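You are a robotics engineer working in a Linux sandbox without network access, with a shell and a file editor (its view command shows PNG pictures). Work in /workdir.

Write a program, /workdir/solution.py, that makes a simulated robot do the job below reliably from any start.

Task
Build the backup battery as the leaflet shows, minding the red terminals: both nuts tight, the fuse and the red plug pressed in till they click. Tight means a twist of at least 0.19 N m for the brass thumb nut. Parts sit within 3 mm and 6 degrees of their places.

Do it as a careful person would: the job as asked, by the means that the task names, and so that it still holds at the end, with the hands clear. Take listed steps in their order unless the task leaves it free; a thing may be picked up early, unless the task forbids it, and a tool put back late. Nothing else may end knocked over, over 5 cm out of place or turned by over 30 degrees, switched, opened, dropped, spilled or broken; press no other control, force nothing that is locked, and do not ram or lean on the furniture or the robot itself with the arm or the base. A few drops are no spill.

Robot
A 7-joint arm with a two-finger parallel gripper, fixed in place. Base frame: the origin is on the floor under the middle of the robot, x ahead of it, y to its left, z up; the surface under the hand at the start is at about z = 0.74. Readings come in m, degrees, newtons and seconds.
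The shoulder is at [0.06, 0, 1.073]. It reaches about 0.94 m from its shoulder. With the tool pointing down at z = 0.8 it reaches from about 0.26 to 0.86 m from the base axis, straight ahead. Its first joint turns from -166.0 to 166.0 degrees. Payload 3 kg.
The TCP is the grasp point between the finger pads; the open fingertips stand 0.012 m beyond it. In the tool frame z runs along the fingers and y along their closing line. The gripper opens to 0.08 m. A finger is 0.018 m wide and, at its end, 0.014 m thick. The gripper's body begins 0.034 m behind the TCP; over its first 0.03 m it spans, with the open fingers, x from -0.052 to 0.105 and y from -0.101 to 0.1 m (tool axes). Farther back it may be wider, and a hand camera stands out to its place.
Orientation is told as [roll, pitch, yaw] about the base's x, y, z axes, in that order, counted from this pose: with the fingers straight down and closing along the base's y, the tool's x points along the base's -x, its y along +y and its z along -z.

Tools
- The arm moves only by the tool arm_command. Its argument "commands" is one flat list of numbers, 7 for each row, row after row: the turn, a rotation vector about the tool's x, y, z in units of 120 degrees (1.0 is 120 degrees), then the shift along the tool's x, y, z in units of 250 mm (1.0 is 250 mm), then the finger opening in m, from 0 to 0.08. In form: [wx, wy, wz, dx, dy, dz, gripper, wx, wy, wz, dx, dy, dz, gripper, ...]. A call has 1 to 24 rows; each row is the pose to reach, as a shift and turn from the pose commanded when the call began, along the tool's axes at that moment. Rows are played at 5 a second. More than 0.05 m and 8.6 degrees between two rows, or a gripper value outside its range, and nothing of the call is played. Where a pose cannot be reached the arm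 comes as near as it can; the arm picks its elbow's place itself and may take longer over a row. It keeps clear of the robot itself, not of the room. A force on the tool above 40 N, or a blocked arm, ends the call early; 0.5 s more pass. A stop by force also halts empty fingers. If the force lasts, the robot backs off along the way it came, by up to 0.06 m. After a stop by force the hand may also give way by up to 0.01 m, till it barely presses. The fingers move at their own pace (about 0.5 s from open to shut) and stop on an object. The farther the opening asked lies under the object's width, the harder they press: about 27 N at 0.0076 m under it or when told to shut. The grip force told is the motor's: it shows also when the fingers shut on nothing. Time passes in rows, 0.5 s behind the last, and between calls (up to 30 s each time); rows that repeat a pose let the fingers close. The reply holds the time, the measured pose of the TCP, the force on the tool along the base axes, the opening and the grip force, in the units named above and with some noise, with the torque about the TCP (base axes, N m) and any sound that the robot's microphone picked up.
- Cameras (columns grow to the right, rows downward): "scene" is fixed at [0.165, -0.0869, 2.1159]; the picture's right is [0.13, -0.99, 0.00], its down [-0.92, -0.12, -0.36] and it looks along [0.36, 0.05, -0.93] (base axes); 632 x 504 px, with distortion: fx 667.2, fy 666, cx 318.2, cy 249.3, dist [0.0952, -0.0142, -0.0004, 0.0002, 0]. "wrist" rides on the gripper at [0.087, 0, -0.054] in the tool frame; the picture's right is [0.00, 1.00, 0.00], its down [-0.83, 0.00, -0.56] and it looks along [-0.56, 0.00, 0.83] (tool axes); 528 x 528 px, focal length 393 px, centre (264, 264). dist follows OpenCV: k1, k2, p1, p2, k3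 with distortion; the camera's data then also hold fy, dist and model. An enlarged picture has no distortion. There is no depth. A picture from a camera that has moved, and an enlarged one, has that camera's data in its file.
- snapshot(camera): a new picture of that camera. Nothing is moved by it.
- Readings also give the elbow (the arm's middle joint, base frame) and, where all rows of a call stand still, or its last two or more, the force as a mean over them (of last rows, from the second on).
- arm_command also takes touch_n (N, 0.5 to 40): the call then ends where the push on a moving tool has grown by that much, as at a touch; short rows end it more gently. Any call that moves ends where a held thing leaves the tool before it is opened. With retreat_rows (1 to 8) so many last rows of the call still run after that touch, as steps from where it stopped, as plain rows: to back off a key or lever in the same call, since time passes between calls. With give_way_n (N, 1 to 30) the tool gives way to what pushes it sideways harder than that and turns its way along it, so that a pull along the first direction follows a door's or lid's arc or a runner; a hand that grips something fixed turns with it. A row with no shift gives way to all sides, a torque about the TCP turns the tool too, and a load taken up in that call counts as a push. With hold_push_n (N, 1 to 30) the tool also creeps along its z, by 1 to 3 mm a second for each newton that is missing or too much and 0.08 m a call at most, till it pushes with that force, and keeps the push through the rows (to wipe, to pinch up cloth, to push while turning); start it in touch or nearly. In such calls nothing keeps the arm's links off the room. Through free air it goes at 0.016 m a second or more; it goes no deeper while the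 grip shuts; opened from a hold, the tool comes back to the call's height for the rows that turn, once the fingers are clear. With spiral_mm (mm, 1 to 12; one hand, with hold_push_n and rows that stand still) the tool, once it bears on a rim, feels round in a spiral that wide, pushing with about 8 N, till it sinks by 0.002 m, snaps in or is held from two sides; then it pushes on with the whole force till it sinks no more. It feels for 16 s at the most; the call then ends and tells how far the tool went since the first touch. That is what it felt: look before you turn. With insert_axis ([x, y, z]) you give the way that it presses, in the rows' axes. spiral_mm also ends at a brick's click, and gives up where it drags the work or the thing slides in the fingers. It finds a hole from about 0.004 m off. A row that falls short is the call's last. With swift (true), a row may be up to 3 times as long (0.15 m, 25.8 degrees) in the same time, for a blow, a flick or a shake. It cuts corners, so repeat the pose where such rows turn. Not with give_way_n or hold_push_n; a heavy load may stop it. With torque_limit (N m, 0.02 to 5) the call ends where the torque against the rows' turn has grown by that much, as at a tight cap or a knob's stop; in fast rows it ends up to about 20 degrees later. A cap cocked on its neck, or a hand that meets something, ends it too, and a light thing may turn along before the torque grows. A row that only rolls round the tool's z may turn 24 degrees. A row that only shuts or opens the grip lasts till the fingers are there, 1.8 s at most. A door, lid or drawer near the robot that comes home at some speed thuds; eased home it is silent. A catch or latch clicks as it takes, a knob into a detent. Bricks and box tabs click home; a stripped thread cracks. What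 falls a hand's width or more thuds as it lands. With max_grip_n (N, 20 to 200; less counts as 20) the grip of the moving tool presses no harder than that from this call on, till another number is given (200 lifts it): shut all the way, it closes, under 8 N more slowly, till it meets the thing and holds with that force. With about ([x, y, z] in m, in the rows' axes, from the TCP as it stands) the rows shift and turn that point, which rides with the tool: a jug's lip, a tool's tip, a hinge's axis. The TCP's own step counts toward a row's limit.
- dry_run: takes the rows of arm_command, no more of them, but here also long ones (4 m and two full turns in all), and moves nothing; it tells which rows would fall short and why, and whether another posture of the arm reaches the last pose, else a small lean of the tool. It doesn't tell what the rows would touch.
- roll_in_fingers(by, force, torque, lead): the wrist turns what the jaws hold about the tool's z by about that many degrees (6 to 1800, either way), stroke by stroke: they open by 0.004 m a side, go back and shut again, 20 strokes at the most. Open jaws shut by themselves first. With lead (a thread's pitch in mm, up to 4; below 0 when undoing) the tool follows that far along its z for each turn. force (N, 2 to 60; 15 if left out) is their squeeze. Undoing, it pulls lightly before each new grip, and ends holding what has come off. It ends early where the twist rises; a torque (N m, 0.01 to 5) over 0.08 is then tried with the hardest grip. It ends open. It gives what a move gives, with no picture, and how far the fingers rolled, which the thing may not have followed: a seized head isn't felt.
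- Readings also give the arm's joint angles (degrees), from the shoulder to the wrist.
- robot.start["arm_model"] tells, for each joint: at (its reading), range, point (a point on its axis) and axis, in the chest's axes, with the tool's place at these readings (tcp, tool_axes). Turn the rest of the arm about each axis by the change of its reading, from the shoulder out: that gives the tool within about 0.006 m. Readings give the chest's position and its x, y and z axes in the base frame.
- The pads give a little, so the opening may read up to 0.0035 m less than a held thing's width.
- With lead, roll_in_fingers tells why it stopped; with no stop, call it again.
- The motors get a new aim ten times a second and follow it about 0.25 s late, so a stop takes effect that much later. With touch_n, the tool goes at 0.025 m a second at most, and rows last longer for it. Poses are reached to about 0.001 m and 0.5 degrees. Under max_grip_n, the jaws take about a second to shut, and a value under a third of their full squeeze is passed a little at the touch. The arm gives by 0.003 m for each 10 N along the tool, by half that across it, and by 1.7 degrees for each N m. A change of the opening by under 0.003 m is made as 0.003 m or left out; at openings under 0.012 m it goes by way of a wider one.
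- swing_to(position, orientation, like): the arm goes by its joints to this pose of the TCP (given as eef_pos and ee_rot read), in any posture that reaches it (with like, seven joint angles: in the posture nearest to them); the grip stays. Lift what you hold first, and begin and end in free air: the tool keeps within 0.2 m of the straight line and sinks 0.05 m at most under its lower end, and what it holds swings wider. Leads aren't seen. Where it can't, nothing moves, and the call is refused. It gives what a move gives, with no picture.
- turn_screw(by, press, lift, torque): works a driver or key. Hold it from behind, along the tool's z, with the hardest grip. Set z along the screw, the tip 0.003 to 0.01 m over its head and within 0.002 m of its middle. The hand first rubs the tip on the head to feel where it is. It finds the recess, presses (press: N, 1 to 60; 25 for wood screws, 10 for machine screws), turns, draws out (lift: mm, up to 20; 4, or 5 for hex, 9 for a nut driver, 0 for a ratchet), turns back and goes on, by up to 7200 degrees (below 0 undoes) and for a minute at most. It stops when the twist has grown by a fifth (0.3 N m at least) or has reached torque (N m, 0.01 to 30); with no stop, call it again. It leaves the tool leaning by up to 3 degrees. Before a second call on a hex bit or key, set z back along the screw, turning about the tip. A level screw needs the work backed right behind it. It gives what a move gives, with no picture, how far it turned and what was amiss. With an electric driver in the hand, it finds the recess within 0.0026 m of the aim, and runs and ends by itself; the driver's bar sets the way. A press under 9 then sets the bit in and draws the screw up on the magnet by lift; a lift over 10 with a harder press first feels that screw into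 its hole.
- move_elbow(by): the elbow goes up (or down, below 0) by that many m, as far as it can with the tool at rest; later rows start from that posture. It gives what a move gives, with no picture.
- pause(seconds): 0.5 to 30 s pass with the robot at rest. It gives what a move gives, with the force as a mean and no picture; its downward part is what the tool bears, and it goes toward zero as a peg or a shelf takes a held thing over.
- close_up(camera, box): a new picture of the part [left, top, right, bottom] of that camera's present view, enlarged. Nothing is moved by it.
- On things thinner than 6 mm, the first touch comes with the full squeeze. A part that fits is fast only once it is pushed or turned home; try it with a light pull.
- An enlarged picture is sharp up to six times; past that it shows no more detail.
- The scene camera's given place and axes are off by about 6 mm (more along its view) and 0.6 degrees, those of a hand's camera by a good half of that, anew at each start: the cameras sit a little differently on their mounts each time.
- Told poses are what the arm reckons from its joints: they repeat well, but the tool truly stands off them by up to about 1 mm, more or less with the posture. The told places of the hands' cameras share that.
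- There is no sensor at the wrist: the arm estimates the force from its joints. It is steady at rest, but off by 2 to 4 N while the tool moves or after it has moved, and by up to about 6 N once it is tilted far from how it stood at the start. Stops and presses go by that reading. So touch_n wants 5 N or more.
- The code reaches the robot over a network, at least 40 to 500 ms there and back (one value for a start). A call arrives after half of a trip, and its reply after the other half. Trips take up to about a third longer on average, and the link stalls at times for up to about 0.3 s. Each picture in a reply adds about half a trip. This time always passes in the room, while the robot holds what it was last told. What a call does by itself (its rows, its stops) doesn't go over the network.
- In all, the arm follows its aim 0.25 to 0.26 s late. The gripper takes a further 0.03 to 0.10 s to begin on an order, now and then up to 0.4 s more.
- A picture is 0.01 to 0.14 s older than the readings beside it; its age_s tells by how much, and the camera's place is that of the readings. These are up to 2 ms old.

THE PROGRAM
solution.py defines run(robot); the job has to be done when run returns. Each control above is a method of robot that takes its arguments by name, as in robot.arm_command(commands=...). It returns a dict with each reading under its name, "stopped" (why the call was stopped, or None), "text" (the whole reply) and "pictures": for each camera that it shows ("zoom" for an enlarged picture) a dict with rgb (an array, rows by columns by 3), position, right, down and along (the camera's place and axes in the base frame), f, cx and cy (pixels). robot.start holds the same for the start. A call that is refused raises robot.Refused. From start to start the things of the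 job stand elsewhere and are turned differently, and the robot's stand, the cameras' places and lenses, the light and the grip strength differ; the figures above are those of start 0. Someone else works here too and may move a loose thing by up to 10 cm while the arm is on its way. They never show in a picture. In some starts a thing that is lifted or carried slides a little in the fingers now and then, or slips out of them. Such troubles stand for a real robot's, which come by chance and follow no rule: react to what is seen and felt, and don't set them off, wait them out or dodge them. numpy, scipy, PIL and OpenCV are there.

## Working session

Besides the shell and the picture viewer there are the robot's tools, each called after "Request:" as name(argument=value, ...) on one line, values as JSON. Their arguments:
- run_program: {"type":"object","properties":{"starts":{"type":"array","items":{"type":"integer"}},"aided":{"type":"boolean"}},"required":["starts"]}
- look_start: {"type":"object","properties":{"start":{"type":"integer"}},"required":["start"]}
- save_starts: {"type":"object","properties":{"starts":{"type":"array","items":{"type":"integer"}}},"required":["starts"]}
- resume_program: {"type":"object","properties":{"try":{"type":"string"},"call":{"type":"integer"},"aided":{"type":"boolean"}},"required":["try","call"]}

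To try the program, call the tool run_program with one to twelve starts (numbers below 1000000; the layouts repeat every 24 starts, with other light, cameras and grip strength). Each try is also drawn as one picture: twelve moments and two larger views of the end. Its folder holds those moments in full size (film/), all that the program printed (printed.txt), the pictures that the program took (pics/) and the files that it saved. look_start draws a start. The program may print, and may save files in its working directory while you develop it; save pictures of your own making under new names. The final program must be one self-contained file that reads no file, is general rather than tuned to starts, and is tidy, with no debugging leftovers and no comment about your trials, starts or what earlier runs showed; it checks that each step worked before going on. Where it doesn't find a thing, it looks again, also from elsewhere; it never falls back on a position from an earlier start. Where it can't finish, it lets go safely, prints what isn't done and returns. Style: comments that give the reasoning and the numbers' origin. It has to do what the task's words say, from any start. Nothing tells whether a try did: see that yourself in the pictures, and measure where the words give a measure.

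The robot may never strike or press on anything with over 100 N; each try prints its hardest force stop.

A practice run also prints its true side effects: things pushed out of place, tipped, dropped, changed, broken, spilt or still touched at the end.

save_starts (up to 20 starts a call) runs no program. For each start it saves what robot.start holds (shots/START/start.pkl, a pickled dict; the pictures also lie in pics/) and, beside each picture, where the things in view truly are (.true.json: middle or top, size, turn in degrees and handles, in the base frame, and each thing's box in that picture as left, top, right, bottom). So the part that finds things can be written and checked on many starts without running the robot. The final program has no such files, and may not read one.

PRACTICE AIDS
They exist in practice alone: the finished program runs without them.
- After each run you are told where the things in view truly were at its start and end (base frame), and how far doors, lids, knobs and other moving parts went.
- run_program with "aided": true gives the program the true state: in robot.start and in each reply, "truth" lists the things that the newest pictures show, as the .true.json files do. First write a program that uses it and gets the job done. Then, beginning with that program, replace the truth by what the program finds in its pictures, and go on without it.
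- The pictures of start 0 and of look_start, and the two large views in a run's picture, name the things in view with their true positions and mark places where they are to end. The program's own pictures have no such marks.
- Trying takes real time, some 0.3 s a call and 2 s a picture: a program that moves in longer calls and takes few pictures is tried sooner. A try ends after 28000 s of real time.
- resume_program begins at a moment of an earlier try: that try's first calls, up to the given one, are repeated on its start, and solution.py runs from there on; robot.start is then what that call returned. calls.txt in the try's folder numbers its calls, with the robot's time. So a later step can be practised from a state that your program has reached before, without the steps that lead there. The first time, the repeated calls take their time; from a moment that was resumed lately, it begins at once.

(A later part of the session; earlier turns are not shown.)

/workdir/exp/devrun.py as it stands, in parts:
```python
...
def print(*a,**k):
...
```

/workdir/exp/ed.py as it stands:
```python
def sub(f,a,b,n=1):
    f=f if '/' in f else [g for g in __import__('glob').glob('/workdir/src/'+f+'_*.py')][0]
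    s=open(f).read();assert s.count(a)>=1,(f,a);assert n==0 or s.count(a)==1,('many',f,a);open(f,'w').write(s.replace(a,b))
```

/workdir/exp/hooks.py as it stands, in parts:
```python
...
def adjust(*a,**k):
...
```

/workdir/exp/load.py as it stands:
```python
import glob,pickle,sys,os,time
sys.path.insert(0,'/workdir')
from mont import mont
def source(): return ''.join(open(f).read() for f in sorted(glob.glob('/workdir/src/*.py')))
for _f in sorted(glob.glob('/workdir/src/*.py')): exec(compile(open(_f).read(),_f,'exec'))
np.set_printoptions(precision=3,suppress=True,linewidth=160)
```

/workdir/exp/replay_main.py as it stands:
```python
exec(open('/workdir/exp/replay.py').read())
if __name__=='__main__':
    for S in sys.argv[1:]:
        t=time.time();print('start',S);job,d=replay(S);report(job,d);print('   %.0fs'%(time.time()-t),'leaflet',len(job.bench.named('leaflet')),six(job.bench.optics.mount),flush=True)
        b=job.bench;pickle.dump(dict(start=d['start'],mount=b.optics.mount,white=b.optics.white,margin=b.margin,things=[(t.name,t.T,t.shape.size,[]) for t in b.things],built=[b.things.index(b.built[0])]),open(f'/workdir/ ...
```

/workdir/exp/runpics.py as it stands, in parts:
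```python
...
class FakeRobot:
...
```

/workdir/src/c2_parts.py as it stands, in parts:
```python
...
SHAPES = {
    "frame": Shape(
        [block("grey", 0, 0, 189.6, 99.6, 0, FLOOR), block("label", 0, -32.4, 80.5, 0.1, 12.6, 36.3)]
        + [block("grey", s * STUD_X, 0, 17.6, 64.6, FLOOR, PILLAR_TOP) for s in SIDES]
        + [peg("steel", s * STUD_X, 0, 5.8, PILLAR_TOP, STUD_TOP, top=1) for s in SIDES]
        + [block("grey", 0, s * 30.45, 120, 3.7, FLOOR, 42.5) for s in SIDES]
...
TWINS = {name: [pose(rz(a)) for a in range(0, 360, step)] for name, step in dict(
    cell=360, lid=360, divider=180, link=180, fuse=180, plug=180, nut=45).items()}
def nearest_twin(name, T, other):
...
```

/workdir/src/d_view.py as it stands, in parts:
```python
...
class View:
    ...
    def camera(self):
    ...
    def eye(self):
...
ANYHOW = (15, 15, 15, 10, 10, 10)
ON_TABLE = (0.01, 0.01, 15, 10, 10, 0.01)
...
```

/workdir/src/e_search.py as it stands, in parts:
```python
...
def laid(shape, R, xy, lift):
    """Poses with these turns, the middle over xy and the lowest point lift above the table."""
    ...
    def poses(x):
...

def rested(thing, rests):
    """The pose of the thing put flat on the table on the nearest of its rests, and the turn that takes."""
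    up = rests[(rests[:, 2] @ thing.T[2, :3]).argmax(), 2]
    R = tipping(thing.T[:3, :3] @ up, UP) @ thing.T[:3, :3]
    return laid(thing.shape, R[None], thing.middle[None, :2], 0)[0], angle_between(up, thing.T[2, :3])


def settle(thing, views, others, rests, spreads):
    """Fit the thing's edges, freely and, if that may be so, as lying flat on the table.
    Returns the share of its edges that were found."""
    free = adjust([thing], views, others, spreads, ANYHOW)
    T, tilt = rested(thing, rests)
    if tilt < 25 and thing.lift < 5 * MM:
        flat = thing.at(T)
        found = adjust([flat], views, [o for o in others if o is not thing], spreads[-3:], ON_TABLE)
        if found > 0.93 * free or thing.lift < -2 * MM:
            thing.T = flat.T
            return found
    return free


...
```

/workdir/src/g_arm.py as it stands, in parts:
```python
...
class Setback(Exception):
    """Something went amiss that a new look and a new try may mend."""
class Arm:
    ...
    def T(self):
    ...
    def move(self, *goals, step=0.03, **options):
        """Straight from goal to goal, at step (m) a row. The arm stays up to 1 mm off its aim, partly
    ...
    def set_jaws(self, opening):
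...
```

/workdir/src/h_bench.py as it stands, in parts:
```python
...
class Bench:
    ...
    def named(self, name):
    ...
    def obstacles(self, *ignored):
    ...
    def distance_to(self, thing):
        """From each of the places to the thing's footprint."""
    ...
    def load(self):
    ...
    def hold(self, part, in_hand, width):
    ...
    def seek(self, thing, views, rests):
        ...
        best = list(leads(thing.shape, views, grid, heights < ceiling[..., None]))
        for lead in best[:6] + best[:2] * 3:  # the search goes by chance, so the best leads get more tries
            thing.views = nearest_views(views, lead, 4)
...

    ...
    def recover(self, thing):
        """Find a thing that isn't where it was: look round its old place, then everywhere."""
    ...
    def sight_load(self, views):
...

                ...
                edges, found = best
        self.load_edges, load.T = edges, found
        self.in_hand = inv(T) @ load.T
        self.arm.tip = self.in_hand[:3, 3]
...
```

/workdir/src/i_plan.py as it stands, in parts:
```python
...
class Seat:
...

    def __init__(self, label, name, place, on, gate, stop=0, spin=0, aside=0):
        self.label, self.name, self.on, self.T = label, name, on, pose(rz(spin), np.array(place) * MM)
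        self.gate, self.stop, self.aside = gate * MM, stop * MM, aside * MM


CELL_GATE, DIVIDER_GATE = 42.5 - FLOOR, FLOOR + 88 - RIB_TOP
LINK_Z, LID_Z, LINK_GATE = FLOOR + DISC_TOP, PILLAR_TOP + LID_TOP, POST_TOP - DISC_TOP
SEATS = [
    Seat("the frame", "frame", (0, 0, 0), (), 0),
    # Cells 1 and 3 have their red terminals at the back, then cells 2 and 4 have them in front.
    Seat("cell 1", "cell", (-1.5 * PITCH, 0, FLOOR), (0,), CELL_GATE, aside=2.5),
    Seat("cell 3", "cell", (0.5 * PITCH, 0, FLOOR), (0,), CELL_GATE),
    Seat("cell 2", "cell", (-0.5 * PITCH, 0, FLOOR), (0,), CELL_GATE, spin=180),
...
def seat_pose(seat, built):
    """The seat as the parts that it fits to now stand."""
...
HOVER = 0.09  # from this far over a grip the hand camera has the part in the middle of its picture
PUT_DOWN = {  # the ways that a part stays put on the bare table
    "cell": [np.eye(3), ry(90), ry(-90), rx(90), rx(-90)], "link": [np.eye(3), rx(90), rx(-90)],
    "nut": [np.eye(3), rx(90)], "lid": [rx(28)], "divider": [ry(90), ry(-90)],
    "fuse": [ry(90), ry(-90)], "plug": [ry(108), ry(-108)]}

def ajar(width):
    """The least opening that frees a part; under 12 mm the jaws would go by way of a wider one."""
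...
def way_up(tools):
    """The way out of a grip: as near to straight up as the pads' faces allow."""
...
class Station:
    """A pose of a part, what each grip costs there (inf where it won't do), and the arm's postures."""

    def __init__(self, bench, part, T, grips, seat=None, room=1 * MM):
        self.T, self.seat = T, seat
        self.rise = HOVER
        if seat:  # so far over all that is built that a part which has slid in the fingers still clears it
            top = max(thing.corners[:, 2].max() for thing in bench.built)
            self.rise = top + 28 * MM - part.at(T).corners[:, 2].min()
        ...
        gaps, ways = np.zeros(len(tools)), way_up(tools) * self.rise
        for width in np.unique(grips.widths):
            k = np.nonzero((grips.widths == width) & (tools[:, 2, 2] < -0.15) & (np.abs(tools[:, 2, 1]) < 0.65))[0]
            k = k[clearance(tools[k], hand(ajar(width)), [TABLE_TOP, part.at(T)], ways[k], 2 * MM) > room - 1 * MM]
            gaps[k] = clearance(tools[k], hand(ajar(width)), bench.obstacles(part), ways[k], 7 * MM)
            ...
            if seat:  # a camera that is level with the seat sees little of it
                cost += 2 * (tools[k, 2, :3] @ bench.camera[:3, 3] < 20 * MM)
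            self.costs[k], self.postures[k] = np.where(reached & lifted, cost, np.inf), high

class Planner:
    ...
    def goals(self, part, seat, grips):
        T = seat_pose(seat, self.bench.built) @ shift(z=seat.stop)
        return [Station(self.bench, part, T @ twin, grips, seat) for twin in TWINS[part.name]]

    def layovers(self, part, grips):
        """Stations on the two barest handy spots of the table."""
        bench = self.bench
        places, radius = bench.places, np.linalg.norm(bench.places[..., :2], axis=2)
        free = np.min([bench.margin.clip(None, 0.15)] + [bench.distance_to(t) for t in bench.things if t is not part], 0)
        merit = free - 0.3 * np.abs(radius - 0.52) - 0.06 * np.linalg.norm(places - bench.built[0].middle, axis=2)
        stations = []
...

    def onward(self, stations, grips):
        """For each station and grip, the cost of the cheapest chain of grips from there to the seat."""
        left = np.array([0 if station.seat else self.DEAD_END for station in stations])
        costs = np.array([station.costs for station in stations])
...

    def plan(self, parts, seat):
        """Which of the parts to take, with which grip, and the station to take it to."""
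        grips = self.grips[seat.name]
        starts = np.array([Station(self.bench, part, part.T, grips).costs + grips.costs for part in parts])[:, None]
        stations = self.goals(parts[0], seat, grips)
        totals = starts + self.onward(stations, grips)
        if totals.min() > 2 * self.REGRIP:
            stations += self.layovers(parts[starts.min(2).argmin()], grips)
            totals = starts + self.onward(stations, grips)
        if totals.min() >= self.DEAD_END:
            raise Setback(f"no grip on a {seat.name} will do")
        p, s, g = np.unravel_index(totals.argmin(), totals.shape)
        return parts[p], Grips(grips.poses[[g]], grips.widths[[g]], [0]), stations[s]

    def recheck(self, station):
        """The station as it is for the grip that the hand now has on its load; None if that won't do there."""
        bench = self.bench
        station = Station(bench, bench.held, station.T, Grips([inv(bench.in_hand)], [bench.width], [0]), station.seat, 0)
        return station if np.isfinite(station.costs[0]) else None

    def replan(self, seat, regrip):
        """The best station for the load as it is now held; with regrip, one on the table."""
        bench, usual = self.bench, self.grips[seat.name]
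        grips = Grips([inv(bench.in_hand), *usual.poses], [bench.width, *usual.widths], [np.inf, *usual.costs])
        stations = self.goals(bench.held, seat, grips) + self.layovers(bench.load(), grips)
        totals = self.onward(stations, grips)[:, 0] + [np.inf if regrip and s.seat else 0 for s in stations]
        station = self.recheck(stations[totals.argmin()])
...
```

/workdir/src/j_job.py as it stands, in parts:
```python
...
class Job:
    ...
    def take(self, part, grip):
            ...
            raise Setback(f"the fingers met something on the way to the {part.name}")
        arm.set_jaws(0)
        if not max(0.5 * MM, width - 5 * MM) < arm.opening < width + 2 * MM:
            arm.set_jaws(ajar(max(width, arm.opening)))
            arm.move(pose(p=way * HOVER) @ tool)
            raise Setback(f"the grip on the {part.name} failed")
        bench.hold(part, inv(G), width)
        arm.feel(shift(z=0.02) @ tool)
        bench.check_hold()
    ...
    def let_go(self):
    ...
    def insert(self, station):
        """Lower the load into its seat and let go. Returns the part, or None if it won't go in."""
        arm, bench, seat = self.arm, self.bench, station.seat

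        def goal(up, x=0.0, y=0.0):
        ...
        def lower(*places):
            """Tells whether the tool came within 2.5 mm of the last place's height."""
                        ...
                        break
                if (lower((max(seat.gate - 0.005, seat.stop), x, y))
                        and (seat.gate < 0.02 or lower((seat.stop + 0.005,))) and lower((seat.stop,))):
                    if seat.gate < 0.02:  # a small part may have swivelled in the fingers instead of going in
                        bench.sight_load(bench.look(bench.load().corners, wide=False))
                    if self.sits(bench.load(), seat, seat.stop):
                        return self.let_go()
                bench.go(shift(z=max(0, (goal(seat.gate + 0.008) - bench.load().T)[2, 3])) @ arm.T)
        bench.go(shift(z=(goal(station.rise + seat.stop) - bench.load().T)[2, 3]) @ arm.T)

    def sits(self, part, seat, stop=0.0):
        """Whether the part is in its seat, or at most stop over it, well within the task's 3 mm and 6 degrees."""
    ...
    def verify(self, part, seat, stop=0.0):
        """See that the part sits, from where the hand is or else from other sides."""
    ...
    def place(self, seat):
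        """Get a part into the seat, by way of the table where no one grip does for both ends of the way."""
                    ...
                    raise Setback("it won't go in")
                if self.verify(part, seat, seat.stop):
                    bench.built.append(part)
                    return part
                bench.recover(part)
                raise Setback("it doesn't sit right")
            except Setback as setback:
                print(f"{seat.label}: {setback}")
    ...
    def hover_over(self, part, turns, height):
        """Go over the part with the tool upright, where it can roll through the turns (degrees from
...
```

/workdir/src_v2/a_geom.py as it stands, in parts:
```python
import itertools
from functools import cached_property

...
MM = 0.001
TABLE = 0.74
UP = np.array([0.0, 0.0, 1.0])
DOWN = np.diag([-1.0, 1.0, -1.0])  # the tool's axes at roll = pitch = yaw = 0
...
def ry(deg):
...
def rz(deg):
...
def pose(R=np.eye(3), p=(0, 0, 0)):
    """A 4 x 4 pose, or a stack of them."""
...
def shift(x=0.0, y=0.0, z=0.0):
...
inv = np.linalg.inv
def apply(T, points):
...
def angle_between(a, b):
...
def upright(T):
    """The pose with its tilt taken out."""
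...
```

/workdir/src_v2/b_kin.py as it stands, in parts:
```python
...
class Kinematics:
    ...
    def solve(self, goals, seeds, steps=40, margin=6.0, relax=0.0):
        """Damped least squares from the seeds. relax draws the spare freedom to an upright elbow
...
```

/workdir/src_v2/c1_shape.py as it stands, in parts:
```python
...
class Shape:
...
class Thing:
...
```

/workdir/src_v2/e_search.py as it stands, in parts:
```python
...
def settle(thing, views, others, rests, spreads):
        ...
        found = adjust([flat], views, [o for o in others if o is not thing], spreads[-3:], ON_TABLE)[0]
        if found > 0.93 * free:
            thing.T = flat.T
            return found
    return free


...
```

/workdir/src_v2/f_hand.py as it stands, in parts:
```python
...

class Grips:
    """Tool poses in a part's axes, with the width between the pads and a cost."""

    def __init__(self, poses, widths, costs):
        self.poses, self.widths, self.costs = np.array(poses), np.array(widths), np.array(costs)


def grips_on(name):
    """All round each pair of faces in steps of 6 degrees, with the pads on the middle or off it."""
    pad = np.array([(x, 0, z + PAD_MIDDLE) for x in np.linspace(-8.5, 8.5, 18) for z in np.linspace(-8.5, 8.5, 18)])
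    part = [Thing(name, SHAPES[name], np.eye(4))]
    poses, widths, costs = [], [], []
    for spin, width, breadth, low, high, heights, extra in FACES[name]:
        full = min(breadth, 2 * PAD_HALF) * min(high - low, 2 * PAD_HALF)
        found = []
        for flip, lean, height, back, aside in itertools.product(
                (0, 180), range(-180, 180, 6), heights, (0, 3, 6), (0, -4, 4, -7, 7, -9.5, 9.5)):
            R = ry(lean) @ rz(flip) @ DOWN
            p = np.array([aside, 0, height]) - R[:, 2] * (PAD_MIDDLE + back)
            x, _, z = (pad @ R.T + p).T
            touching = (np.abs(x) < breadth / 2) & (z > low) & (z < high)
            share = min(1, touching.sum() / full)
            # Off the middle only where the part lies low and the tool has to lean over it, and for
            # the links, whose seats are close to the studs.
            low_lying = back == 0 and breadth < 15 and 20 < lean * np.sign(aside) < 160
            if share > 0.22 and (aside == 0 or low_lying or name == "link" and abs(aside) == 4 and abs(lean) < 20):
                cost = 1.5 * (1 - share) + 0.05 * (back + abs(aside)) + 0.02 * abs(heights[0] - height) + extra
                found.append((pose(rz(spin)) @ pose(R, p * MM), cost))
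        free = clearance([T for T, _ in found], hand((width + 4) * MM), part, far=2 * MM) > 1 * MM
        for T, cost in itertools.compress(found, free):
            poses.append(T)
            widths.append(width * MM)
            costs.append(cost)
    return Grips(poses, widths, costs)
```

```bash
cd /workdir; python3 - <<'E'
exec(open('/workdir/exp/ed.py').read())
sub('e','''        if found > 0.93 * free or thing.lift < -2 * MM:
            thing.T = flat.T
            return found
''','''        if found > 0.93 * free:
            thing.T = flat.T
            return found
    thing.T = shift(z=max(0, -thing.lift - 1 * MM)) @ thing.T
''')
sub('h','best[:2] * 3','best[:2] * 4')
E
cat > exp/plansim.py <<'E'
exec(open('/workdir/exp/load.py').read());exec(open('/workdir/exp/runpics.py').read());exec(open('/workdir/exp/dev.py').read())
def sim_job(S):
    c=pickle.load(open(f'/workdir/tmp/cp_{S}.pkl' if S!='0' else '/workdir/runs/026_start0/cp_0.pkl','rb'));job=Job(FakeRobot(c['start']));b=job.bench;b.margin=c['margin']
    b.things=[Thing(n,SHAPES.get(n) or Shape([block("table",0,29,s[0]/MM,60,0,305)]),T) for n,T,s,v in c['things']];b.built=b.named('frame')
    b.travel=lambda T,q:None
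    return job
def sim_place(job,seat):
    b=job.bench;out=''
    for k in range(5):
        parts=[p for p in b.named(seat.name) if p not in b.built]
        try: part,g,st=job.planner.plan(parts,seat)
        except Setback as e: out+=f' !!{e} {[p.middle.round(2) for p in parts]}';break
        A=part.T@g.poses[0];B=st.T@g.poses[0]
        out+=' %.0f>%.0f'%(angle_between(A[:3,2],-UP),angle_between(B[:3,2],-UP))
        part.T=st.T
        if st.seat: break
    else: out+=' !!loop'
    part=part if not '!!' in out else parts[0]
    part.T=nearest_twin(seat.name,seat_pose(seat,b.built),part.T);b.built.append(part)
    try:
        if seat.name=='nut': job.hover_over(part,(35,-35),20*MM)
        elif seat.stop: job.hover_over(part,(0,),45*MM)
    except Setback as e: out+=f' !!{e}'
    return out
E
cat > exp/plansim_main.py <<'E'
exec(open('/workdir/exp/plansim.py').read())
for S in sys.argv[1:]:
    job=sim_job(S);t=time.time()
    print(S,' |'.join(seat.name[0]+sim_place(job,seat) for seat in SEATS[1:]),'%.0fs'%(time.time()-t),flush=True)
E
export OMP_NUM_THREADS=1 OPENBLAS_NUM_THREADS=1; (python3 exp/replay_main.py 32 > tmp/r1.txt 2>&1;  python3 exp/plansim_main.py 31 32 33 34 35 >> tmp/r1.txt 2>&1 &  python3 exp/plansim_main.py 25 26 27 28 29 30 > tmp/r2.txt 2>&1; wait); cat tmp/r1.txt tmp/r2.txt | cut -c1-400
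```

```text
start 32
   stand   [0.771 0.36  0.756] yaw   -65 tilt    0 lift -0.0 [(0.29, 0.12), (0.9, 0.5)]
   nut     [0.876 0.261 0.749] yaw  -132 tilt    8 lift -1.0 | err [-1.3  1.2  0.6] yaw -134 tilt 0 [(0.43, 0.49), (0.0, 0.0), (0.0, 0.0), (0.0, 0.0), (0.0, 0.0)]
   18s leaflet 1 [1.028 5.163 4.143]mm [-0.18   0.079 -0.1  ]deg
31 c 18>18 |c 6>6 |c 6>6 |c 18>18 |d 0>0 |d 0>0 |d 0>0 |l 12>12 |l 12>12 |l 11>12 54>36 12>12 |l 10>18 |n 2>0 |n 12>12 |f !!no grip on a fuse will do [array([ 0.72, -0.09,  0.74])] |p 18>18 30>78 19s
32 c 18>18 |c 6>6 |c 6>6 |c 18>18 |d 0>0 |d 0>0 |d 0>0 |l 12>12 |l 12>12 |l 0>0 12>12 |l 32>36 16>12 |n 4>0 |n 23>30 |f !!no grip on a fuse will do [array([0.43, 0.44, 0.74])] |p !!no grip on a plug will do [array([0.62, 0.41, 0.75])] 18s
33 c 18>18 |c 6>6 |c 6>6 |c 18>18 |d 0>0 |d 6>6 |d 30>30 |l 12>12 |l 12>12 |l 12>12 |l 7>6 |n 0>0 |n 6>6 |f 24>66 |p 0>0 30>78 11s
34 c 18>18 |c 6>6 |c 24>24 6>6 |c 12>12 18>18 |d 0>0 |d 0>0 |d 0>0 |l 12>12 |l 12>12 |l 24>24 12>12 |l 20>30 |n 0>0 |n 0>0 |f 24>66 |p 30>78 24s
35 c 18>18 |c 6>6 |c 6>6 |c 18>18 |d 0>0 |d 0>0 |d 0>0 |l 12>12 |l 12>12 |l 13>12 |l 36>38 16>12 |n 3>0 |n 12>12 |f 24>66 |p 30>78 11s
25 c 18>18 |c 6>6 |c 6>6 |c 12>12 18>18 |d 0>0 |d 18>18 |d 30>30 |l 11>12 |l 12>12 |l 12>12 |l 4>0 |n 0>0 |n 0>0 |f 0>0 48>42 |p !!no grip on a plug will do [array([0.84, 0.11, 0.75])] 21s
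26 c 18>18 |c 6>6 |c 6>6 |c 18>18 |d 0>0 |d 0>0 |d 0>0 |l 12>12 |l 12>12 |l 12>12 |l 16>12 |n 0>0 |n 12>12 |f 24>66 |p 36>72 9s
27 c 18>18 |c 6>6 |c 12>12 |c 18>18 |d 0>0 |d 0>0 |d 0>0 |l 12>12 |l 12>12 |l 12>12 12>12 |l 2>0 |n 0>0 |n 30>30 |f 18>18 24>66 |p 30>78 16s
28 c 18>18 |c 6>6 |c 18>18 |c 18>18 |d 0>0 |d 6>6 |d 18>18 |l 12>12 |l 12>12 |l 18>18 |l 4>24 |n 0>0 |n !!no grip on a nut will do [array([0.67, 0.52, 0.75])] |f 24>66 |p 30>78 14s
29 c 18>18 |c 6>6 |c 6>6 |c 0>0 18>18 |d 0>0 |d 0>0 |d 0>0 |l 12>12 |l 12>12 |l 12>12 |l 8>36 |n 0>0 |n 3>6 |f 18>72 |p 0>0 30>78 19s
30 c 18>18 |c 6>6 |c 6>6 |c 18>18 |d 0>0 |d 0>0 |d 0>0 |l 12>12 |l 12>12 |l 9>12 12>12 |l 16>12 |n 0>0 |n 6>6 |f !!no grip on a fuse will do [array([0.65, 0.59, 0.74])] |p 42>66 17s
```

```bash
cd /workdir; python3 - <<'E'
exec(open('/workdir/exp/ed.py').read())
s=open('/workdir/src/f_hand.py').read()
a=s.index('class Grips:')
s=s[:a]+'''class Grips:
    """Tool poses in a part's axes, with the width between the pads and a cost."""

    SKEW = 8  # from this cost on a grip may turn the part, and only serves to move it on the table

    def __init__(self, poses, widths, costs):
        self.poses, self.widths, self.costs = np.reshape(poses, (-1, 4, 4)), np.array(widths), np.array(costs)

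    def __add__(self, other):
        return Grips(*(np.concatenate([a, b]) for a, b in zip(vars(self).values(), vars(other).values())))


def grips_on(name):
    """All round each pair of faces in steps of 6 degrees, with the pads on the middle or off it."""
    pad = np.array([(x, 0, z + PAD_MIDDLE) for x in np.linspace(-8.5, 8.5, 18) for z in np.linspace(-8.5, 8.5, 18)])
    part, grips = [Thing(name, SHAPES[name], np.eye(4))], Grips([], [], [])
    for spin, width, breadth, low, high, heights, extra in FACES[name]:
        full = min(breadth, 2 * PAD_HALF) * min(high - low, 2 * PAD_HALF)
        poses, costs = [], []
        for flip, lean, height in itertools.product((0, 180), range(-180, 180, 6), heights):
            R, side = ry(lean) @ rz(flip) @ DOWN, np.sign(lean)
            offsets = [(back, 0) for back in (0, 3, 6)]
            if name == "link" and abs(lean) < 20:  # their seats are close to the studs
                offsets += itertools.product((0, 3, 6), (-4, 4))
            if breadth < 3:  # for a plate that lies flat the fingers go right down to the table
                offsets += [(0, side * (PAD_HALF * np.abs(R[0]).sum() - breadth / 2 + 0.6))] * (36 < abs(lean) < 100)
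            elif breadth < 15 and 20 < abs(lean) < 160:  # the part lies low, and the tool leans over it
                offsets += [(0, side * aside) for aside in (4, 7, 9.5)]
            for back, aside in offsets:
                p = np.array([aside, 0, height]) - R[:, 2] * (PAD_MIDDLE + back)
                x, _, z = (pad @ R.T + p).T
                share = min(1, ((np.abs(x) < breadth / 2) & (z > low) & (z < high)).sum() / full)
                if share > (0.02 if breadth < 3 and aside else 0.22):
                    poses.append(pose(rz(spin)) @ pose(R, p * MM))
                    costs.append(1.5 * (1 - share) + 0.05 * (back + abs(aside)) + 0.02 * abs(heights[0] - height))
        free = clearance(poses, hand((width + 4) * MM), part, far=2 * MM) > 1 * MM
        grips += Grips(np.array(poses)[free], [width * MM] * free.sum(), np.array(costs)[free] + extra)
    return grips


def skew_grips(part):
    """Level grips from all sides on the part's first solid as it lies, whatever faces the pads meet."""
    corners, poses, widths = apply(part.T, part.shape.solids[0].corners), [], []
    for yaw, lean in itertools.product(range(0, 360, 10), range(-30, 46, 15)):
        R = rz(yaw) @ ry(lean) @ DOWN
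        lowest = TABLE + part.lift + (PAD_HALF * np.abs(R[2]).sum() + 1.5) * MM
        pad = np.r_[corners.mean(0)[:2], max(corners[:, 2].max() - 10 * MM, lowest)]
        width = np.ceil(np.ptp(corners @ R[:, 1]) / (2 * MM)) * 2 * MM
        if width < 0.07:
            poses.append(inv(part.T) @ pose(R, pad - R[:, 2] * PAD_MIDDLE * MM))
            widths.append(width)
    return Grips(poses, widths, [Grips.SKEW] * len(poses))
'''
open('/workdir/src/f_hand.py','w').write(s)
sub('i','''    """A pose of a part, what each grip costs there (inf where it won't do), and the arm's postures."""

    def __init__(self, bench, part, T, grips, seat=None, room=1 * MM):
        self.T, self.seat = T, seat
        self.rise = HOVER
''','''    """A pose of a part, what each grip costs there (inf where it won't do), and the arm's postures.
    If it is in a seat, stop is how far over its final place."""

    def __init__(self, bench, part, T, grips, seat=None, stop=0.0, room=1 * MM):
        self.T, self.seat, self.stop = T, seat, stop
        self.rise = HOVER
''')
sub('i','''        for width in np.unique(grips.widths):
            k = np.nonzero((grips.widths == width) & (tools[:, 2, 2] < -0.15) & (np.abs(tools[:, 2, 1]) < 0.65))[0]
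''','''        usable = (tools[:, 2, 2] < -0.15) & (np.abs(tools[:, 2, 1]) < 0.65)
        if seat or angle_between(T[2, :3], part.T[2, :3]) > 30:
            usable &= grips.costs < Grips.SKEW
        for width in np.unique(grips.widths):
            k = np.nonzero(usable & (grips.widths == width))[0]
''')
sub('i','''                cost += 2 * (tools[k, 2, :3] @ bench.camera[:3, 3] < 20 * MM)
''','''                cost += 2 * (tools[k, 2, :3] @ bench.camera[:3, 3] < 20 * MM) + 100 * (stop - seat.stop)
''')
sub('i','''        T = seat_pose(seat, self.bench.built) @ shift(z=seat.stop)
        return [Station(self.bench, part, T @ twin, grips, seat) for twin in TWINS[part.name]]
''','''        """A divider that is a third in its gap or more slides down the rest by itself."""
        T = seat_pose(seat, self.bench.built)
        return [Station(self.bench, part, T @ shift(z=stop) @ twin, grips, seat, stop) for twin in TWINS[part.name]
                for stop in ((0, 0.025, 0.048) if part.name == "divider" else (seat.stop,))]
''')
s=open('/workdir/src/i_plan.py').read()
a=s.index('    def plan(self');b=s.index('    def recheck')
s=s[:a]+'''    def plan(self, parts, seat):
        """Which of the parts to take, with which grip, and the station to take it to. Plain ways
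        are tried first, then ways by the table, then skew grips on one part after the other."""
        usual, best = self.grips[seat.name], (self.DEAD_END,)
        ways = [(part, usual, False) for part in parts] + [(part, usual, True) for part in parts]
        goals = self.goals(parts[0], seat, usual)
        for part, grips, by_table in ways + [(part, usual + skew_grips(part), True) for part in parts]:
            if by_table and best[0] < (2 * self.REGRIP if grips is usual else self.DEAD_END):
                continue
            start = Station(self.bench, part, part.T, grips).costs + grips.costs
            if np.isinf(start.min()):
                continue
            stations = goals if grips is usual else self.goals(part, seat, grips)
            stations = stations + (self.layovers(part, grips) if by_table else [])
            totals = start + self.onward(stations, grips)
            s, g = np.unravel_index(totals.argmin(), totals.shape)
            if totals[s, g] < best[0]:
                best = totals[s, g], part, Grips(grips.poses[g], grips.widths[[g]], [0]), stations[s]
        if len(best) == 1:
            raise Setback(f"no grip on a {seat.name} will do")
        return best[1:]

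'''+s[b:]
open('/workdir/src/i_plan.py','w').write(s)
sub('i','''        station = Station(bench, bench.held, station.T, Grips([inv(bench.in_hand)], [bench.width], [0]), station.seat, 0)
''','''        grip = Grips(inv(bench.in_hand), [bench.width], [0])
        station = Station(bench, bench.held, station.T, grip, station.seat, station.stop, room=0)
''')
sub('i','''        bench, usual = self.bench, self.grips[seat.name]
        grips = Grips([inv(bench.in_hand), *usual.poses], [bench.width, *usual.widths], [np.inf, *usual.costs])
        stations = self.goals(bench.held, seat, grips) + self.layovers(bench.load(), grips)
''','''        bench = self.bench
        grips = Grips(inv(bench.in_hand), [bench.width], [self.REGRIP]) + self.grips[seat.name]
        stations = self.goals(bench.held, seat, grips) + self.layovers(bench.load(), grips)
''')
sub('j','''        arm, bench, seat = self.arm, self.bench, station.seat
''','''        arm, bench, seat, stop = self.arm, self.bench, station.seat, station.stop
''')
sub('j','''                if (lower((max(seat.gate - 0.005, seat.stop), x, y))
                        and (seat.gate < 0.02 or lower((seat.stop + 0.005,))) and lower((seat.stop,))):
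''','''                if (lower((max(seat.gate - 0.005, stop), x, y))
                        and (seat.gate < 0.02 or lower((stop + 0.005,))) and lower((stop,))):
''')
sub('j','''                    if self.sits(bench.load(), seat, seat.stop):
                        return self.let_go()
''','''                    if self.sits(bench.load(), seat, stop):
                        part = self.let_go()
                        part.T = shift(z=seat.stop - stop) @ part.T
                        return part
''')
sub('j','goal(station.rise + seat.stop)','goal(station.rise + stop)')
sub('j','''        arm.set_jaws(0)
        if not max(0.5 * MM, width - 5 * MM) < arm.opening < width + 2 * MM:
''','''        if min(finger.lift for finger in fingers(tool, width)) < 0.9 * MM:  # a thin part: bear on the table
            arm.move(shift(z=-1.8 * MM) @ tool)
        arm.set_jaws(0)
        if not max(0.5 * MM, 0.5 * width - 2 * MM) < arm.opening < width + 2 * MM:
''')
sub('j','''        bench.hold(part, inv(G), width)
''','''        bench.hold(part, inv(G), min(width, arm.opening + 2 * MM))
''')
sub('h','''        self.load_edges, load.T = edges, found
''','''        self.load_edges, load.T = edges, found if edges > 0.3 else load.T
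''')
E
grep -n "np.inf, \*usual\|costs\[0\]" src/*.py
export OMP_NUM_THREADS=1 OPENBLAS_NUM_THREADS=1; (python3 exp/plansim_main.py 31 32 25 > tmp/r1.txt 2>&1 &  python3 exp/plansim_main.py 28 30 0 > tmp/r2.txt 2>&1; wait); cat tmp/r1.txt tmp/r2.txt | cut -c1-400
```

```text
src/i_plan.py:161:        return station if np.isfinite(station.costs[0]) else None
src/j_job.py:27:        if np.isinf(Station(bench, part, part.T, grip, room=0.5 * MM).costs[0]) or gap(arm.T, tool)[1] > 20:
31 c 18>18 |c 6>6 |c 6>6 |c 18>18 |d 0>0 |d 0>0 |d 0>0 |l 12>12 |l 12>12 |l 11>12 54>36 12>12 |l 10>18 |n 2>0 |n 12>12 |f !!no grip on a fuse will do [array([ 0.72, -0.09,  0.74])] |p 18>18 30>78 22s
32 c 18>18 |c 6>6 |c 6>6 |c 18>18 |d 0>0 |d 0>0 |d 0>0 |l 12>12 |l 12>12 |l 0>0 12>12 |l 32>36 16>12 |n 4>0 |n 23>30 |f 15>15 48>42 |p !!no grip on a plug will do [array([0.62, 0.41, 0.75])] 23s
25 c 18>18 |c 6>6 |c 6>6 |c 12>12 18>18 |d 0>0 |d 18>18 |d 36>36 |l 11>12 |l 12>12 |l 12>12 |l 4>0 |n 0>0 |n 0>0 |f 0>0 48>42 |p !!no grip on a plug will do [array([0.84, 0.11, 0.75])] 26s
28 c 18>18 |c 6>6 |c 18>18 |c 18>18 |d 0>0 |d 6>6 |d 18>18 |l 12>12 |l 12>12 |l 18>18 |l 4>24 |n 0>0 |n 15>15 0>0 |f 24>66 |p 30>78 23s
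30 c 18>18 |c 6>6 |c 6>6 |c 18>18 |d 0>0 |d 0>0 |d 0>0 |l 12>12 |l 12>12 |l 9>12 12>12 |l 16>12 |n 0>0 |n 6>6 |f !!no grip on a fuse will do [array([0.65, 0.59, 0.74])] |p 42>66 22s
Traceback (most recent call last):
  File "/workdir/exp/plansim_main.py", line 4, in <module>
    print(S,' |'.join(seat.name[0]+sim_place(job,seat) for seat in SEATS[1:]),'%.0fs'%(time.time()-t),flush=True)
            ~~~~~~~~~^^^^^^^^^^^^^^^^^^^^^^^^^^^^^^^^^^^^^^^^^^^^^^^^^^^^^^^^
  File "/workdir/exp/plansim_main.py", line 4, in <genexpr>
    print(S,' |'.join(seat.name[0]+sim_place(job,seat) for seat in SEATS[1:]),'%.0fs'%(time.time()-t),flush=True)
                                   ~~~~~~~~~^^^^^^^^^^
  File "<string>", line 11, in sim_place
  File "/workdir/src/i_plan.py", line 139, in plan
    goals = self.goals(parts[0], seat, usual)
                       ~~~~~^^^
IndexError: list index out of range
```

```bash
cd /workdir; cat > tmp/t1.py <<'E'
exec(open('/workdir/exp/plansim.py').read())
for S,name in (('31','fuse'),('32','plug'),('25','plug'),('30','fuse')):
    job=sim_job(S);b=job.bench
    for seat in SEATS[1:]:
        if seat.name==name: break
        p=[p for p in b.named(seat.name) if p not in b.built][0];p.T=seat_pose(seat,b.built);b.built.append(p)
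    part=b.named(name)[0];print(S,name,part.middle,'lift',part.lift,'in frame',apply(inv(b.built[0].T),part.middle),'axis',part.T[:3,2])
    g=skew_grips(part);tools=part.T@g.poses
    own=np.array([clearance(t,hand(ajar(w)),[part],way_up(t)*HOVER,2*MM)[0] for t,w in zip(tools,g.widths)])
    tab=np.array([clearance(t,hand(ajar(w)),[TABLE_TOP],way_up(t)*HOVER,2*MM)[0] for t,w in zip(tools,g.widths)])
    oth=np.array([clearance(t,hand(ajar(w)),b.obstacles(part),way_up(t)*HOVER,7*MM)[0] for t,w in zip(tools,g.widths)])
    low,re=b.arm.kin.postures(tools);hi,li=b.arm.kin.solve(pose(p=way_up(tools)*HOVER)@tools,low,steps=20)
    print('  ',len(tools),'own',(own>0).sum(),'table',(tab>0).sum(),'others',(oth>1e-3).sum(),'reach',re.sum(),li.sum(),'all',((own>0)&(oth>1e-3)&re&li).sum(), np.isfinite(Station(b,part,part.T,g).costs).sum())
    print('  near',[(t.name,round(float(np.linalg.norm((t.middle-part.middle)[:2])),3)) for t in b.things if t not in b.built[1:] and t is not part and np.linalg.norm((t.middle-part.middle)[:2])<.2])
E
python3 tmp/t1.py
```

```text
31 fuse [ 0.723 -0.094  0.744] lift -8.74264767136701e-07 in frame [0.086 0.093 0.004] axis [0.287 0.958 0.   ]
   216 own 98 table 216 others 0 reach 201 206 all 0 0
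  near [('frame', 0.126), ('stand', 0.177)]
32 plug [0.615 0.408 0.749] lift -6.017533872304526e-07 in frame [-0.03  -0.174  0.009] axis [-0.917 -0.256 -0.306]
   216 own 114 table 216 others 166 reach 200 205 all 92 92
  near [('frame', 0.177), ('stand', 0.163), ('rail', 0.126), ('holder', 0.182)]
25 plug [0.845 0.106 0.749] lift -3.1802833455607527e-07 in frame [ 0.047 -0.359  0.009] axis [-0.951 -0.048 -0.306]
   216 own 112 table 216 others 209 reach 130 139 all 57 57
  near [('stand', 0.134)]
30 fuse [0.654 0.586 0.744] lift -4.2038642733555065e-07 in frame [ 0.323 -0.043  0.005] axis [ 0.513  0.858 -0.   ]
   216 own 98 table 216 others 67 reach 42 55 all 31 31
  near [('plug', 0.112)]
```

```bash
cd /workdir; cat > tmp/t1.py <<'E'
exec(open('/workdir/exp/plansim.py').read())
job=sim_job('30');b=job.bench
def build(T,upto):
    b.things=b.built=[Thing('frame',SHAPES['frame'],T)]
    for seat in SEATS[1:upto]: b.built.append(Thing(seat.name,SHAPES[seat.name],T@seat.T))
for upto,name in ((14,'fuse'),(15,'plug')):
    g=job.planner.grips[name];part=Thing(name,SHAPES[name],np.eye(4))
    # grips possible on the bare table
    b.things=b.built=[Thing('frame',SHAPES['frame'],shift(2,2,TABLE))]
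    ok=np.zeros(len(g.costs),bool)
    for rest in PUT_DOWN[name]:
        for yaw in (0,90,180,270): ok|=np.isfinite(Station(b,part,laid(part.shape,(rz(yaw)@rest)[None],np.array([[.52,0]]),0)[0],g).costs)
    lean=np.degrees(np.arccos(-g.poses[:,2,2])).round();camup=g.poses[:,2,0]>0
    print(name,'table grips: camera up',np.unique(lean[ok&camup]),'down',np.unique(lean[ok&~camup]))
    for r in (.53,.65,.78):
        for yaw in range(0,360,30):
            build(pose(rz(yaw),(r,0,TABLE)),upto)
            c=np.min([s.costs for s in job.planner.goals(part,SEATS[upto],g)],0);f=np.isfinite(c)&(g.widths>.02)
            print(' ',r,yaw,'up',lean[f&camup].max(initial=0),'down',lean[f&~camup].max(initial=0),'OK %.1f'%(c+g.costs)[f&ok].min() if (f&ok).any() else '--',end=' |')
        print()
E
python3 tmp/t1.py
```

```text
fuse table grips: camera up [ 60.  66.  72.  78.  84.  90.  96. 102. 108. 114. 120. 126. 132. 138.] down [ 42.  48.  54.  60.  66.  72.  78.  84.  90.  96. 102. 108. 114. 120.]
  0.53 0 up 54.0 down 36.0 -- |  0.53 30 up 78.0 down 78.0 OK 3.7 |  0.53 60 up 78.0 down 78.0 OK 3.2 |  0.53 90 up 78.0 down 78.0 OK 3.2 |  0.53 120 up 78.0 down 78.0 OK 3.2 |  0.53 150 up 78.0 down 78.0 OK 3.2 |  0.53 180 up 78.0 down 78.0 OK 3.2 |  0.53 210 up 78.0 down 78.0 OK 3.2 |  0.53 240 up 78.0 down 36.0 OK 3.2 |  0.53 270 up 78.0 down 78.0 OK 3.2 |  0.53 300 up 78.0 down 36.0 OK 3.2 |  0.53 330 up 78.0 down 36.0 OK 3.7 |
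  0.65 0 up 54.0 down 42.0 OK 6.2 |  0.65 30 up 78.0 down 78.0 OK 3.2 |  0.65 60 up 78.0 down 78.0 OK 3.2 |  0.65 90 up 78.0 down 78.0 OK 3.2 |  0.65 120 up 78.0 down 78.0 OK 3.2 |  0.65 150 up 54.0 down 48.0 OK 4.3 |  0.65 180 up 42.0 down 42.0 OK 4.3 |  0.65 210 up 54.0 down 48.0 OK 5.2 |  0.65 240 up 78.0 down 36.0 OK 3.2 |  0.65 270 up 78.0 down 78.0 OK 3.2 |  0.65 300 up 78.0 down 36.0 OK 3.2 |  0.65 330 up 78.0 down 36.0 OK 3.2 |
  0.78 0 up 48.0 down 48.0 OK 4.4 |  0.78 30 up 78.0 down 78.0 OK 3.8 |  0.78 60 up 78.0 down 78.0 OK 3.2 |  0.78 90 up 78.0 down 78.0 OK 3.2 |  0.78 120 up 54.0 down 36.0 -- |  0.78 150 up 54.0 down 36.0 -- |  0.78 180 up 54.0 down 36.0 -- |  0.78 210 up 54.0 down 36.0 -- |  0.78 240 up 54.0 down 36.0 -- |  0.78 270 up 78.0 down 48.0 OK 3.2 |  0.78 300 up 78.0 down 48.0 OK 3.2 |  0.78 330 up 78.0 down 48.0 OK 3.2 |
plug table grips: camera up [ 78.  84.  90.  96. 102. 108. 114. 120. 126. 132. 138. 144. 150. 156.] down [ 54.  60.  66.  72.  78.  84.  90.  96. 102. 108. 114. 120. 126. 132. 138.]
  0.53 0 up 78.0 down 78.0 OK 4.5 |  0.53 30 up 78.0 down 78.0 OK 4.5 |  0.53 60 up 78.0 down 36.0 OK 4.5 |  0.53 90 up 78.0 down 78.0 OK 4.5 |  0.53 120 up 78.0 down 36.0 OK 4.5 |  0.53 150 up 78.0 down 36.0 OK 5.7 |  0.53 180 up 42.0 down 36.0 -- |  0.53 210 up 78.0 down 78.0 OK 5.2 |  0.53 240 up 78.0 down 78.0 OK 4.5 |  0.53 270 up 78.0 down 78.0 OK 4.5 |  0.53 300 up 78.0 down 78.0 OK 4.5 |  0.53 330 up 78.0 down 78.0 OK 4.5 |
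  0.65 0 up 42.0 down 42.0 -- |  0.65 30 up 48.0 down 48.0 -- |  0.65 60 up 78.0 down 36.0 OK 4.5 |  0.65 90 up 78.0 down 78.0 OK 4.5 |  0.65 120 up 78.0 down 36.0 OK 4.5 |  0.65 150 up 78.0 down 36.0 OK 4.5 |  0.65 180 up 42.0 down 42.0 -- |  0.65 210 up 78.0 down 78.0 OK 4.5 |  0.65 240 up 78.0 down 78.0 OK 4.5 |  0.65 270 up 78.0 down 78.0 OK 4.5 |  0.65 300 up 78.0 down 78.0 OK 4.5 |  0.65 330 up 48.0 down 48.0 -- |
  0.78 0 up 42.0 down 36.0 -- |  0.78 30 up 42.0 down 36.0 -- |  0.78 60 up 42.0 down 36.0 -- |  0.78 90 up 78.0 down 48.0 OK 4.5 |  0.78 120 up 78.0 down 48.0 OK 4.5 |  0.78 150 up 78.0 down 48.0 OK 4.5 |  0.78 180 up 48.0 down 48.0 -- |  0.78 210 up 78.0 down 78.0 OK 4.5 |  0.78 240 up 78.0 down 78.0 OK 4.5 |  0.78 270 up 78.0 down 78.0 OK 4.5 |  0.78 300 up 42.0 down 36.0 -- |  0.78 330 up 42.0 down 36.0 -- |
```

```bash
cd /workdir; python3 - <<'E'
exec(open('/workdir/exp/ed.py').read())
sub('i','''    def __init__(self, label, name, place, on, gate, stop=0, spin=0, aside=0):
        self.label, self.name, self.on, self.T = label, name, on, pose(rz(spin), np.array(place) * MM)
        self.gate, self.stop, self.aside = gate * MM, stop * MM, aside * MM
''','''    def __init__(self, label, name, place, on, gate, stop=0, spin=0, aside=0):
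        self.label, self.name, self.on, self.T = label, name, on, pose(rz(spin), np.array(place) * MM)
        self.gate, self.stop, self.aside = gate * MM, stop * MM, aside * MM

    def turned(self, spin):
        seat = copy.copy(self)
        seat.T = self.T @ pose(rz(spin))
        return seat
''')
sub('a','import itertools\n','import copy\nimport itertools\n')
s=open('/workdir/src/i_plan.py').read()
a=s.index('    def layovers(self');b=s.index('    def onward')
s=s[:a]+'''    def layovers(self, part, seat, grips):
        """Stations on the two barest handy spots of the table, and where the hand can lean farther: for the
        flat parts on top of the wooden holder, and for the round-pinned plug in its socket, turned any way."""
        bench = self.bench
        places, radius = bench.places, np.linalg.norm(bench.places[..., :2], axis=2)
        free = np.min([bench.margin.clip(None, 0.15)] + [bench.distance_to(t) for t in bench.things if t is not part], 0)
        merit = free - 0.3 * np.abs(radius - 0.52) - 0.06 * np.linalg.norm(places - bench.built[0].middle, axis=2)
        spots, stations = [], []
        for _ in range(2):
            spots.append(shift(*places.reshape(-1, 3)[merit.argmax()]))
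            merit[np.linalg.norm(places - spots[-1][:3, 3], axis=2) < 0.15] = -1
        for holder in bench.named("holder") * (part.name in ("fuse", "divider")):
            top = upright(holder.T) @ shift(z=holder.shape.size[2])
            if clearance(top @ shift(z=0.003), [Thing("air", ROOM_ON_HOLDER, np.eye(4))], bench.obstacles(part))[0] > 0:
                spots.append(top)
        for spot, (k, rest) in itertools.product(spots, enumerate(PUT_DOWN[part.name])):
            if k == 0 or angle_between(rest[2], part.T[2, :3]) < 100:
                R = np.array([spot[:3, :3] @ rz(yaw) @ rest for yaw in range(0, 360, 45)])
                poses = laid(part.shape, R, np.tile(spot[:2, 3], (8, 1)), spot[2, 3] - TABLE)
                stations += [Station(bench, part, T, grips) for T in poses]
        for other in [seat.turned(spin) for spin in range(30, 360, 30) if spin != 180 and part.name == "plug"]:
            stations.append(Station(bench, part, seat_pose(other, bench.built) @ shift(z=4 * MM), grips, other, 4 * MM))
        return stations

'''+s[b:]
open('/workdir/src/i_plan.py','w').write(s)
sub('i','''def ajar(width):''','''ROOM_ON_HOLDER = Shape([block("table", 0, 0, 70, 44, 0, 20)])


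def ajar(width):''')
sub('i','0 if station.seat else self.DEAD_END','0 if station.seat in SEATS else self.DEAD_END')
sub('i','self.layovers(part, grips)','self.layovers(part, seat, grips)')
sub('i','self.layovers(bench.load(), grips)','self.layovers(bench.load(), seat, grips)')
sub('j','''                if self.verify(part, seat, seat.stop):
                    bench.built.append(part)
                    return part
                bench.recover(part)
                raise Setback("it doesn't sit right")
''','''                if not self.verify(part, station.seat, seat.stop):
                    bench.recover(part)
                    raise Setback("it doesn't sit right")
                if station.seat is seat:
                    bench.built.append(part)
                    return part
''')
sub('e','''def rested(thing, rests):
    """The pose of the thing put flat on the table on the nearest of its rests, and the turn that takes."""
''','''def rested(thing, rests, lift=0.0):
    """The pose of the thing put flat on the nearest of its rests, lift over the table, and the turn that takes."""
''')
sub('e','thing.middle[None, :2], 0)[0]','thing.middle[None, :2], lift)[0]')
sub('e','''    """Fit the thing's edges, freely and, if that may be so, as lying flat on the table.
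    Returns the share of its edges that were found."""
    free = adjust([thing], views, others, spreads, ANYHOW)
    T, tilt = rested(thing, rests)
    if tilt < 25 and thing.lift < 5 * MM:
        flat = thing.at(T)
        found = adjust([flat], views, [o for o in others if o is not thing], spreads[-3:], ON_TABLE)
''','''    """Fit the thing's edges, freely and, if that may be so, as lying flat on the table or on what is
    under its middle. Returns the share of its edges that were found."""
    others = [other for other in others if other is not thing]
    free = adjust([thing], views, others, spreads, ANYHOW)
    under = min([other.shape.cast(apply(inv(other.T), thing.middle), -other.T[2:3, :3])[0][0] for other in others] + [1])
    floor = max(0, thing.middle[2] - under - TABLE) if thing.lift > 3 * MM else 0
    T, tilt = rested(thing, rests, floor)
    if tilt < 25 and abs(thing.lift - floor) < 5 * MM + 0.01 * (not floor and thing.lift < 0):
        flat = thing.at(T)
        found = adjust([flat], views, others, spreads[-3:], ON_TABLE)
''')
sub('e','abs(thing.lift - floor) < 5 * MM + 0.01 * (not floor and thing.lift < 0)','-10 * MM < thing.lift - floor < 5 * MM')
sub('exp/plansim.py','if st.seat: break',"out+='S' if st.seat and st.seat is not seat else 'H' if not st.seat and part.lift>.01 else ''\n        if st.stop>seat.stop: out+='(drop %.0f)'%(st.stop*1e3)\n        if st.seat is seat: break")
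E
cat > tmp/t1.py <<'E'
exec(open('/workdir/exp/plansim.py').read())
job=sim_job('30');b=job.bench;b.margin=np.ones_like(b.margin);b.places=apply(inv(b.ahead),b.places)
name=sys.argv[1];upto=dict(fuse=14,plug=15,divider=int(sys.argv[-1]) if name=='divider' else 0)[name]
for r in (.53,.65,.78):
    for yaw in range(0,360,30):
        T=pose(rz(yaw),(r,0,TABLE));b.built=[Thing('frame',SHAPES['frame'],T)]+[Thing(s.name,SHAPES[s.name],T@s.T) for s in SEATS[1:upto]]
        b.things=b.built+[Thing('holder',SHAPES['holder'],pose(rz(-90),(.615,-.32,TABLE))),Thing('stand',SHAPES['stand'],pose(rz(-90),(.714,-.275,TABLE))),Thing('rail',SHAPES['rail'],pose(rz(0),(.58,-.21,TABLE)))]
        b.things.append(Thing(name,SHAPES[name],laid(SHAPES[name],(rz(yaw*7)@PUT_DOWN[name][0])[None],np.array([[.5,.3]]),0)[0]))
        print(r,yaw,sim_place(job,SEATS[upto])[:40],end=' | ',flush=True)
    print()
E
export OMP_NUM_THREADS=1 OPENBLAS_NUM_THREADS=1; (python3 tmp/t1.py fuse > tmp/r1.txt 2>&1 &  python3 tmp/t1.py plug > tmp/r2.txt 2>&1; wait); cat tmp/r1.txt tmp/r2.txt
```

```text
0.53 0  0>0H 42>48 | 0.53 30  18>72 | 0.53 60  30>60 | 0.53 90  24>66 | 0.53 120  24>66 | 0.53 150  24>66 | 0.53 180  24>66 | 0.53 210  24>66 | 0.53 240  24>66 | 0.53 270  24>66 | 0.53 300  24>66 | 0.53 330  30>60 | 
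0.65 0  48>42 | 0.65 30  18>72 | 0.65 60  30>60 | 0.65 90  24>66 | 0.65 120  24>66 | 0.65 150  48>42 | 0.65 180  48>42 | 0.65 210  48>42 | 0.65 240  24>66 | 0.65 270  24>66 | 0.65 300  24>66 | 0.65 330  24>66 | 
0.78 0  48>42 | 0.78 30  18>72 | 0.78 60  30>60 | 0.78 90  24>66 | 0.78 120  0>0H 42>48 | 0.78 150  0>0H 42>48 | 0.78 180  0>0H 42>48 | 0.78 210  0>0H 42>48 | 0.78 240  0>0H 42>48 | 0.78 270  24>66 | 0.78 300  24>66 | 0.78 330  24>66 | 
0.53 0  30>78 | 0.53 30  0>0 30>78 | 0.53 60  30>78 | 0.53 90  30>78 | 0.53 120  30>78 | 0.53 150  30>78 | 0.53 180  30>78S(drop 4) 0>0 | 0.53 210  30>78 | 0.53 240  30>78 | 0.53 270  30>78 | 0.53 300  30>78 | 0.53 330  30>78 | 
0.65 0  30>78S(drop 4) 0>0 | 0.65 30  0>0 30>78S(drop 4) 6>6 | 0.65 60  30>78 | 0.65 90  30>78 | 0.65 120  30>78 | 0.65 150  30>78 | 0.65 180  30>78S(drop 4) 6>6 | 0.65 210  30>78 | 0.65 240  30>78 | 0.65 270  30>78 | 0.65 300  30>78 | 0.65 330  30>78S(drop 4) 6>6 | 
0.78 0  !!no grip on a plug will do [array([0.5 | 0.78 30  0>0 30>78S(drop 4) 0>0 | 0.78 60  30>78S(drop 4) 6>6 | 0.78 90  30>78 | 0.78 120  30>78 | 0.78 150  30>78 | 0.78 180  30>78S(drop 4) 6>6 | 0.78 210  30>78 | 0.78 240  30>78 | 0.78 270  30>78 | 0.78 300  30>78S(drop 4) 6>6 | 0.78 330  30>78S(drop 4) 0>0 | 
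```

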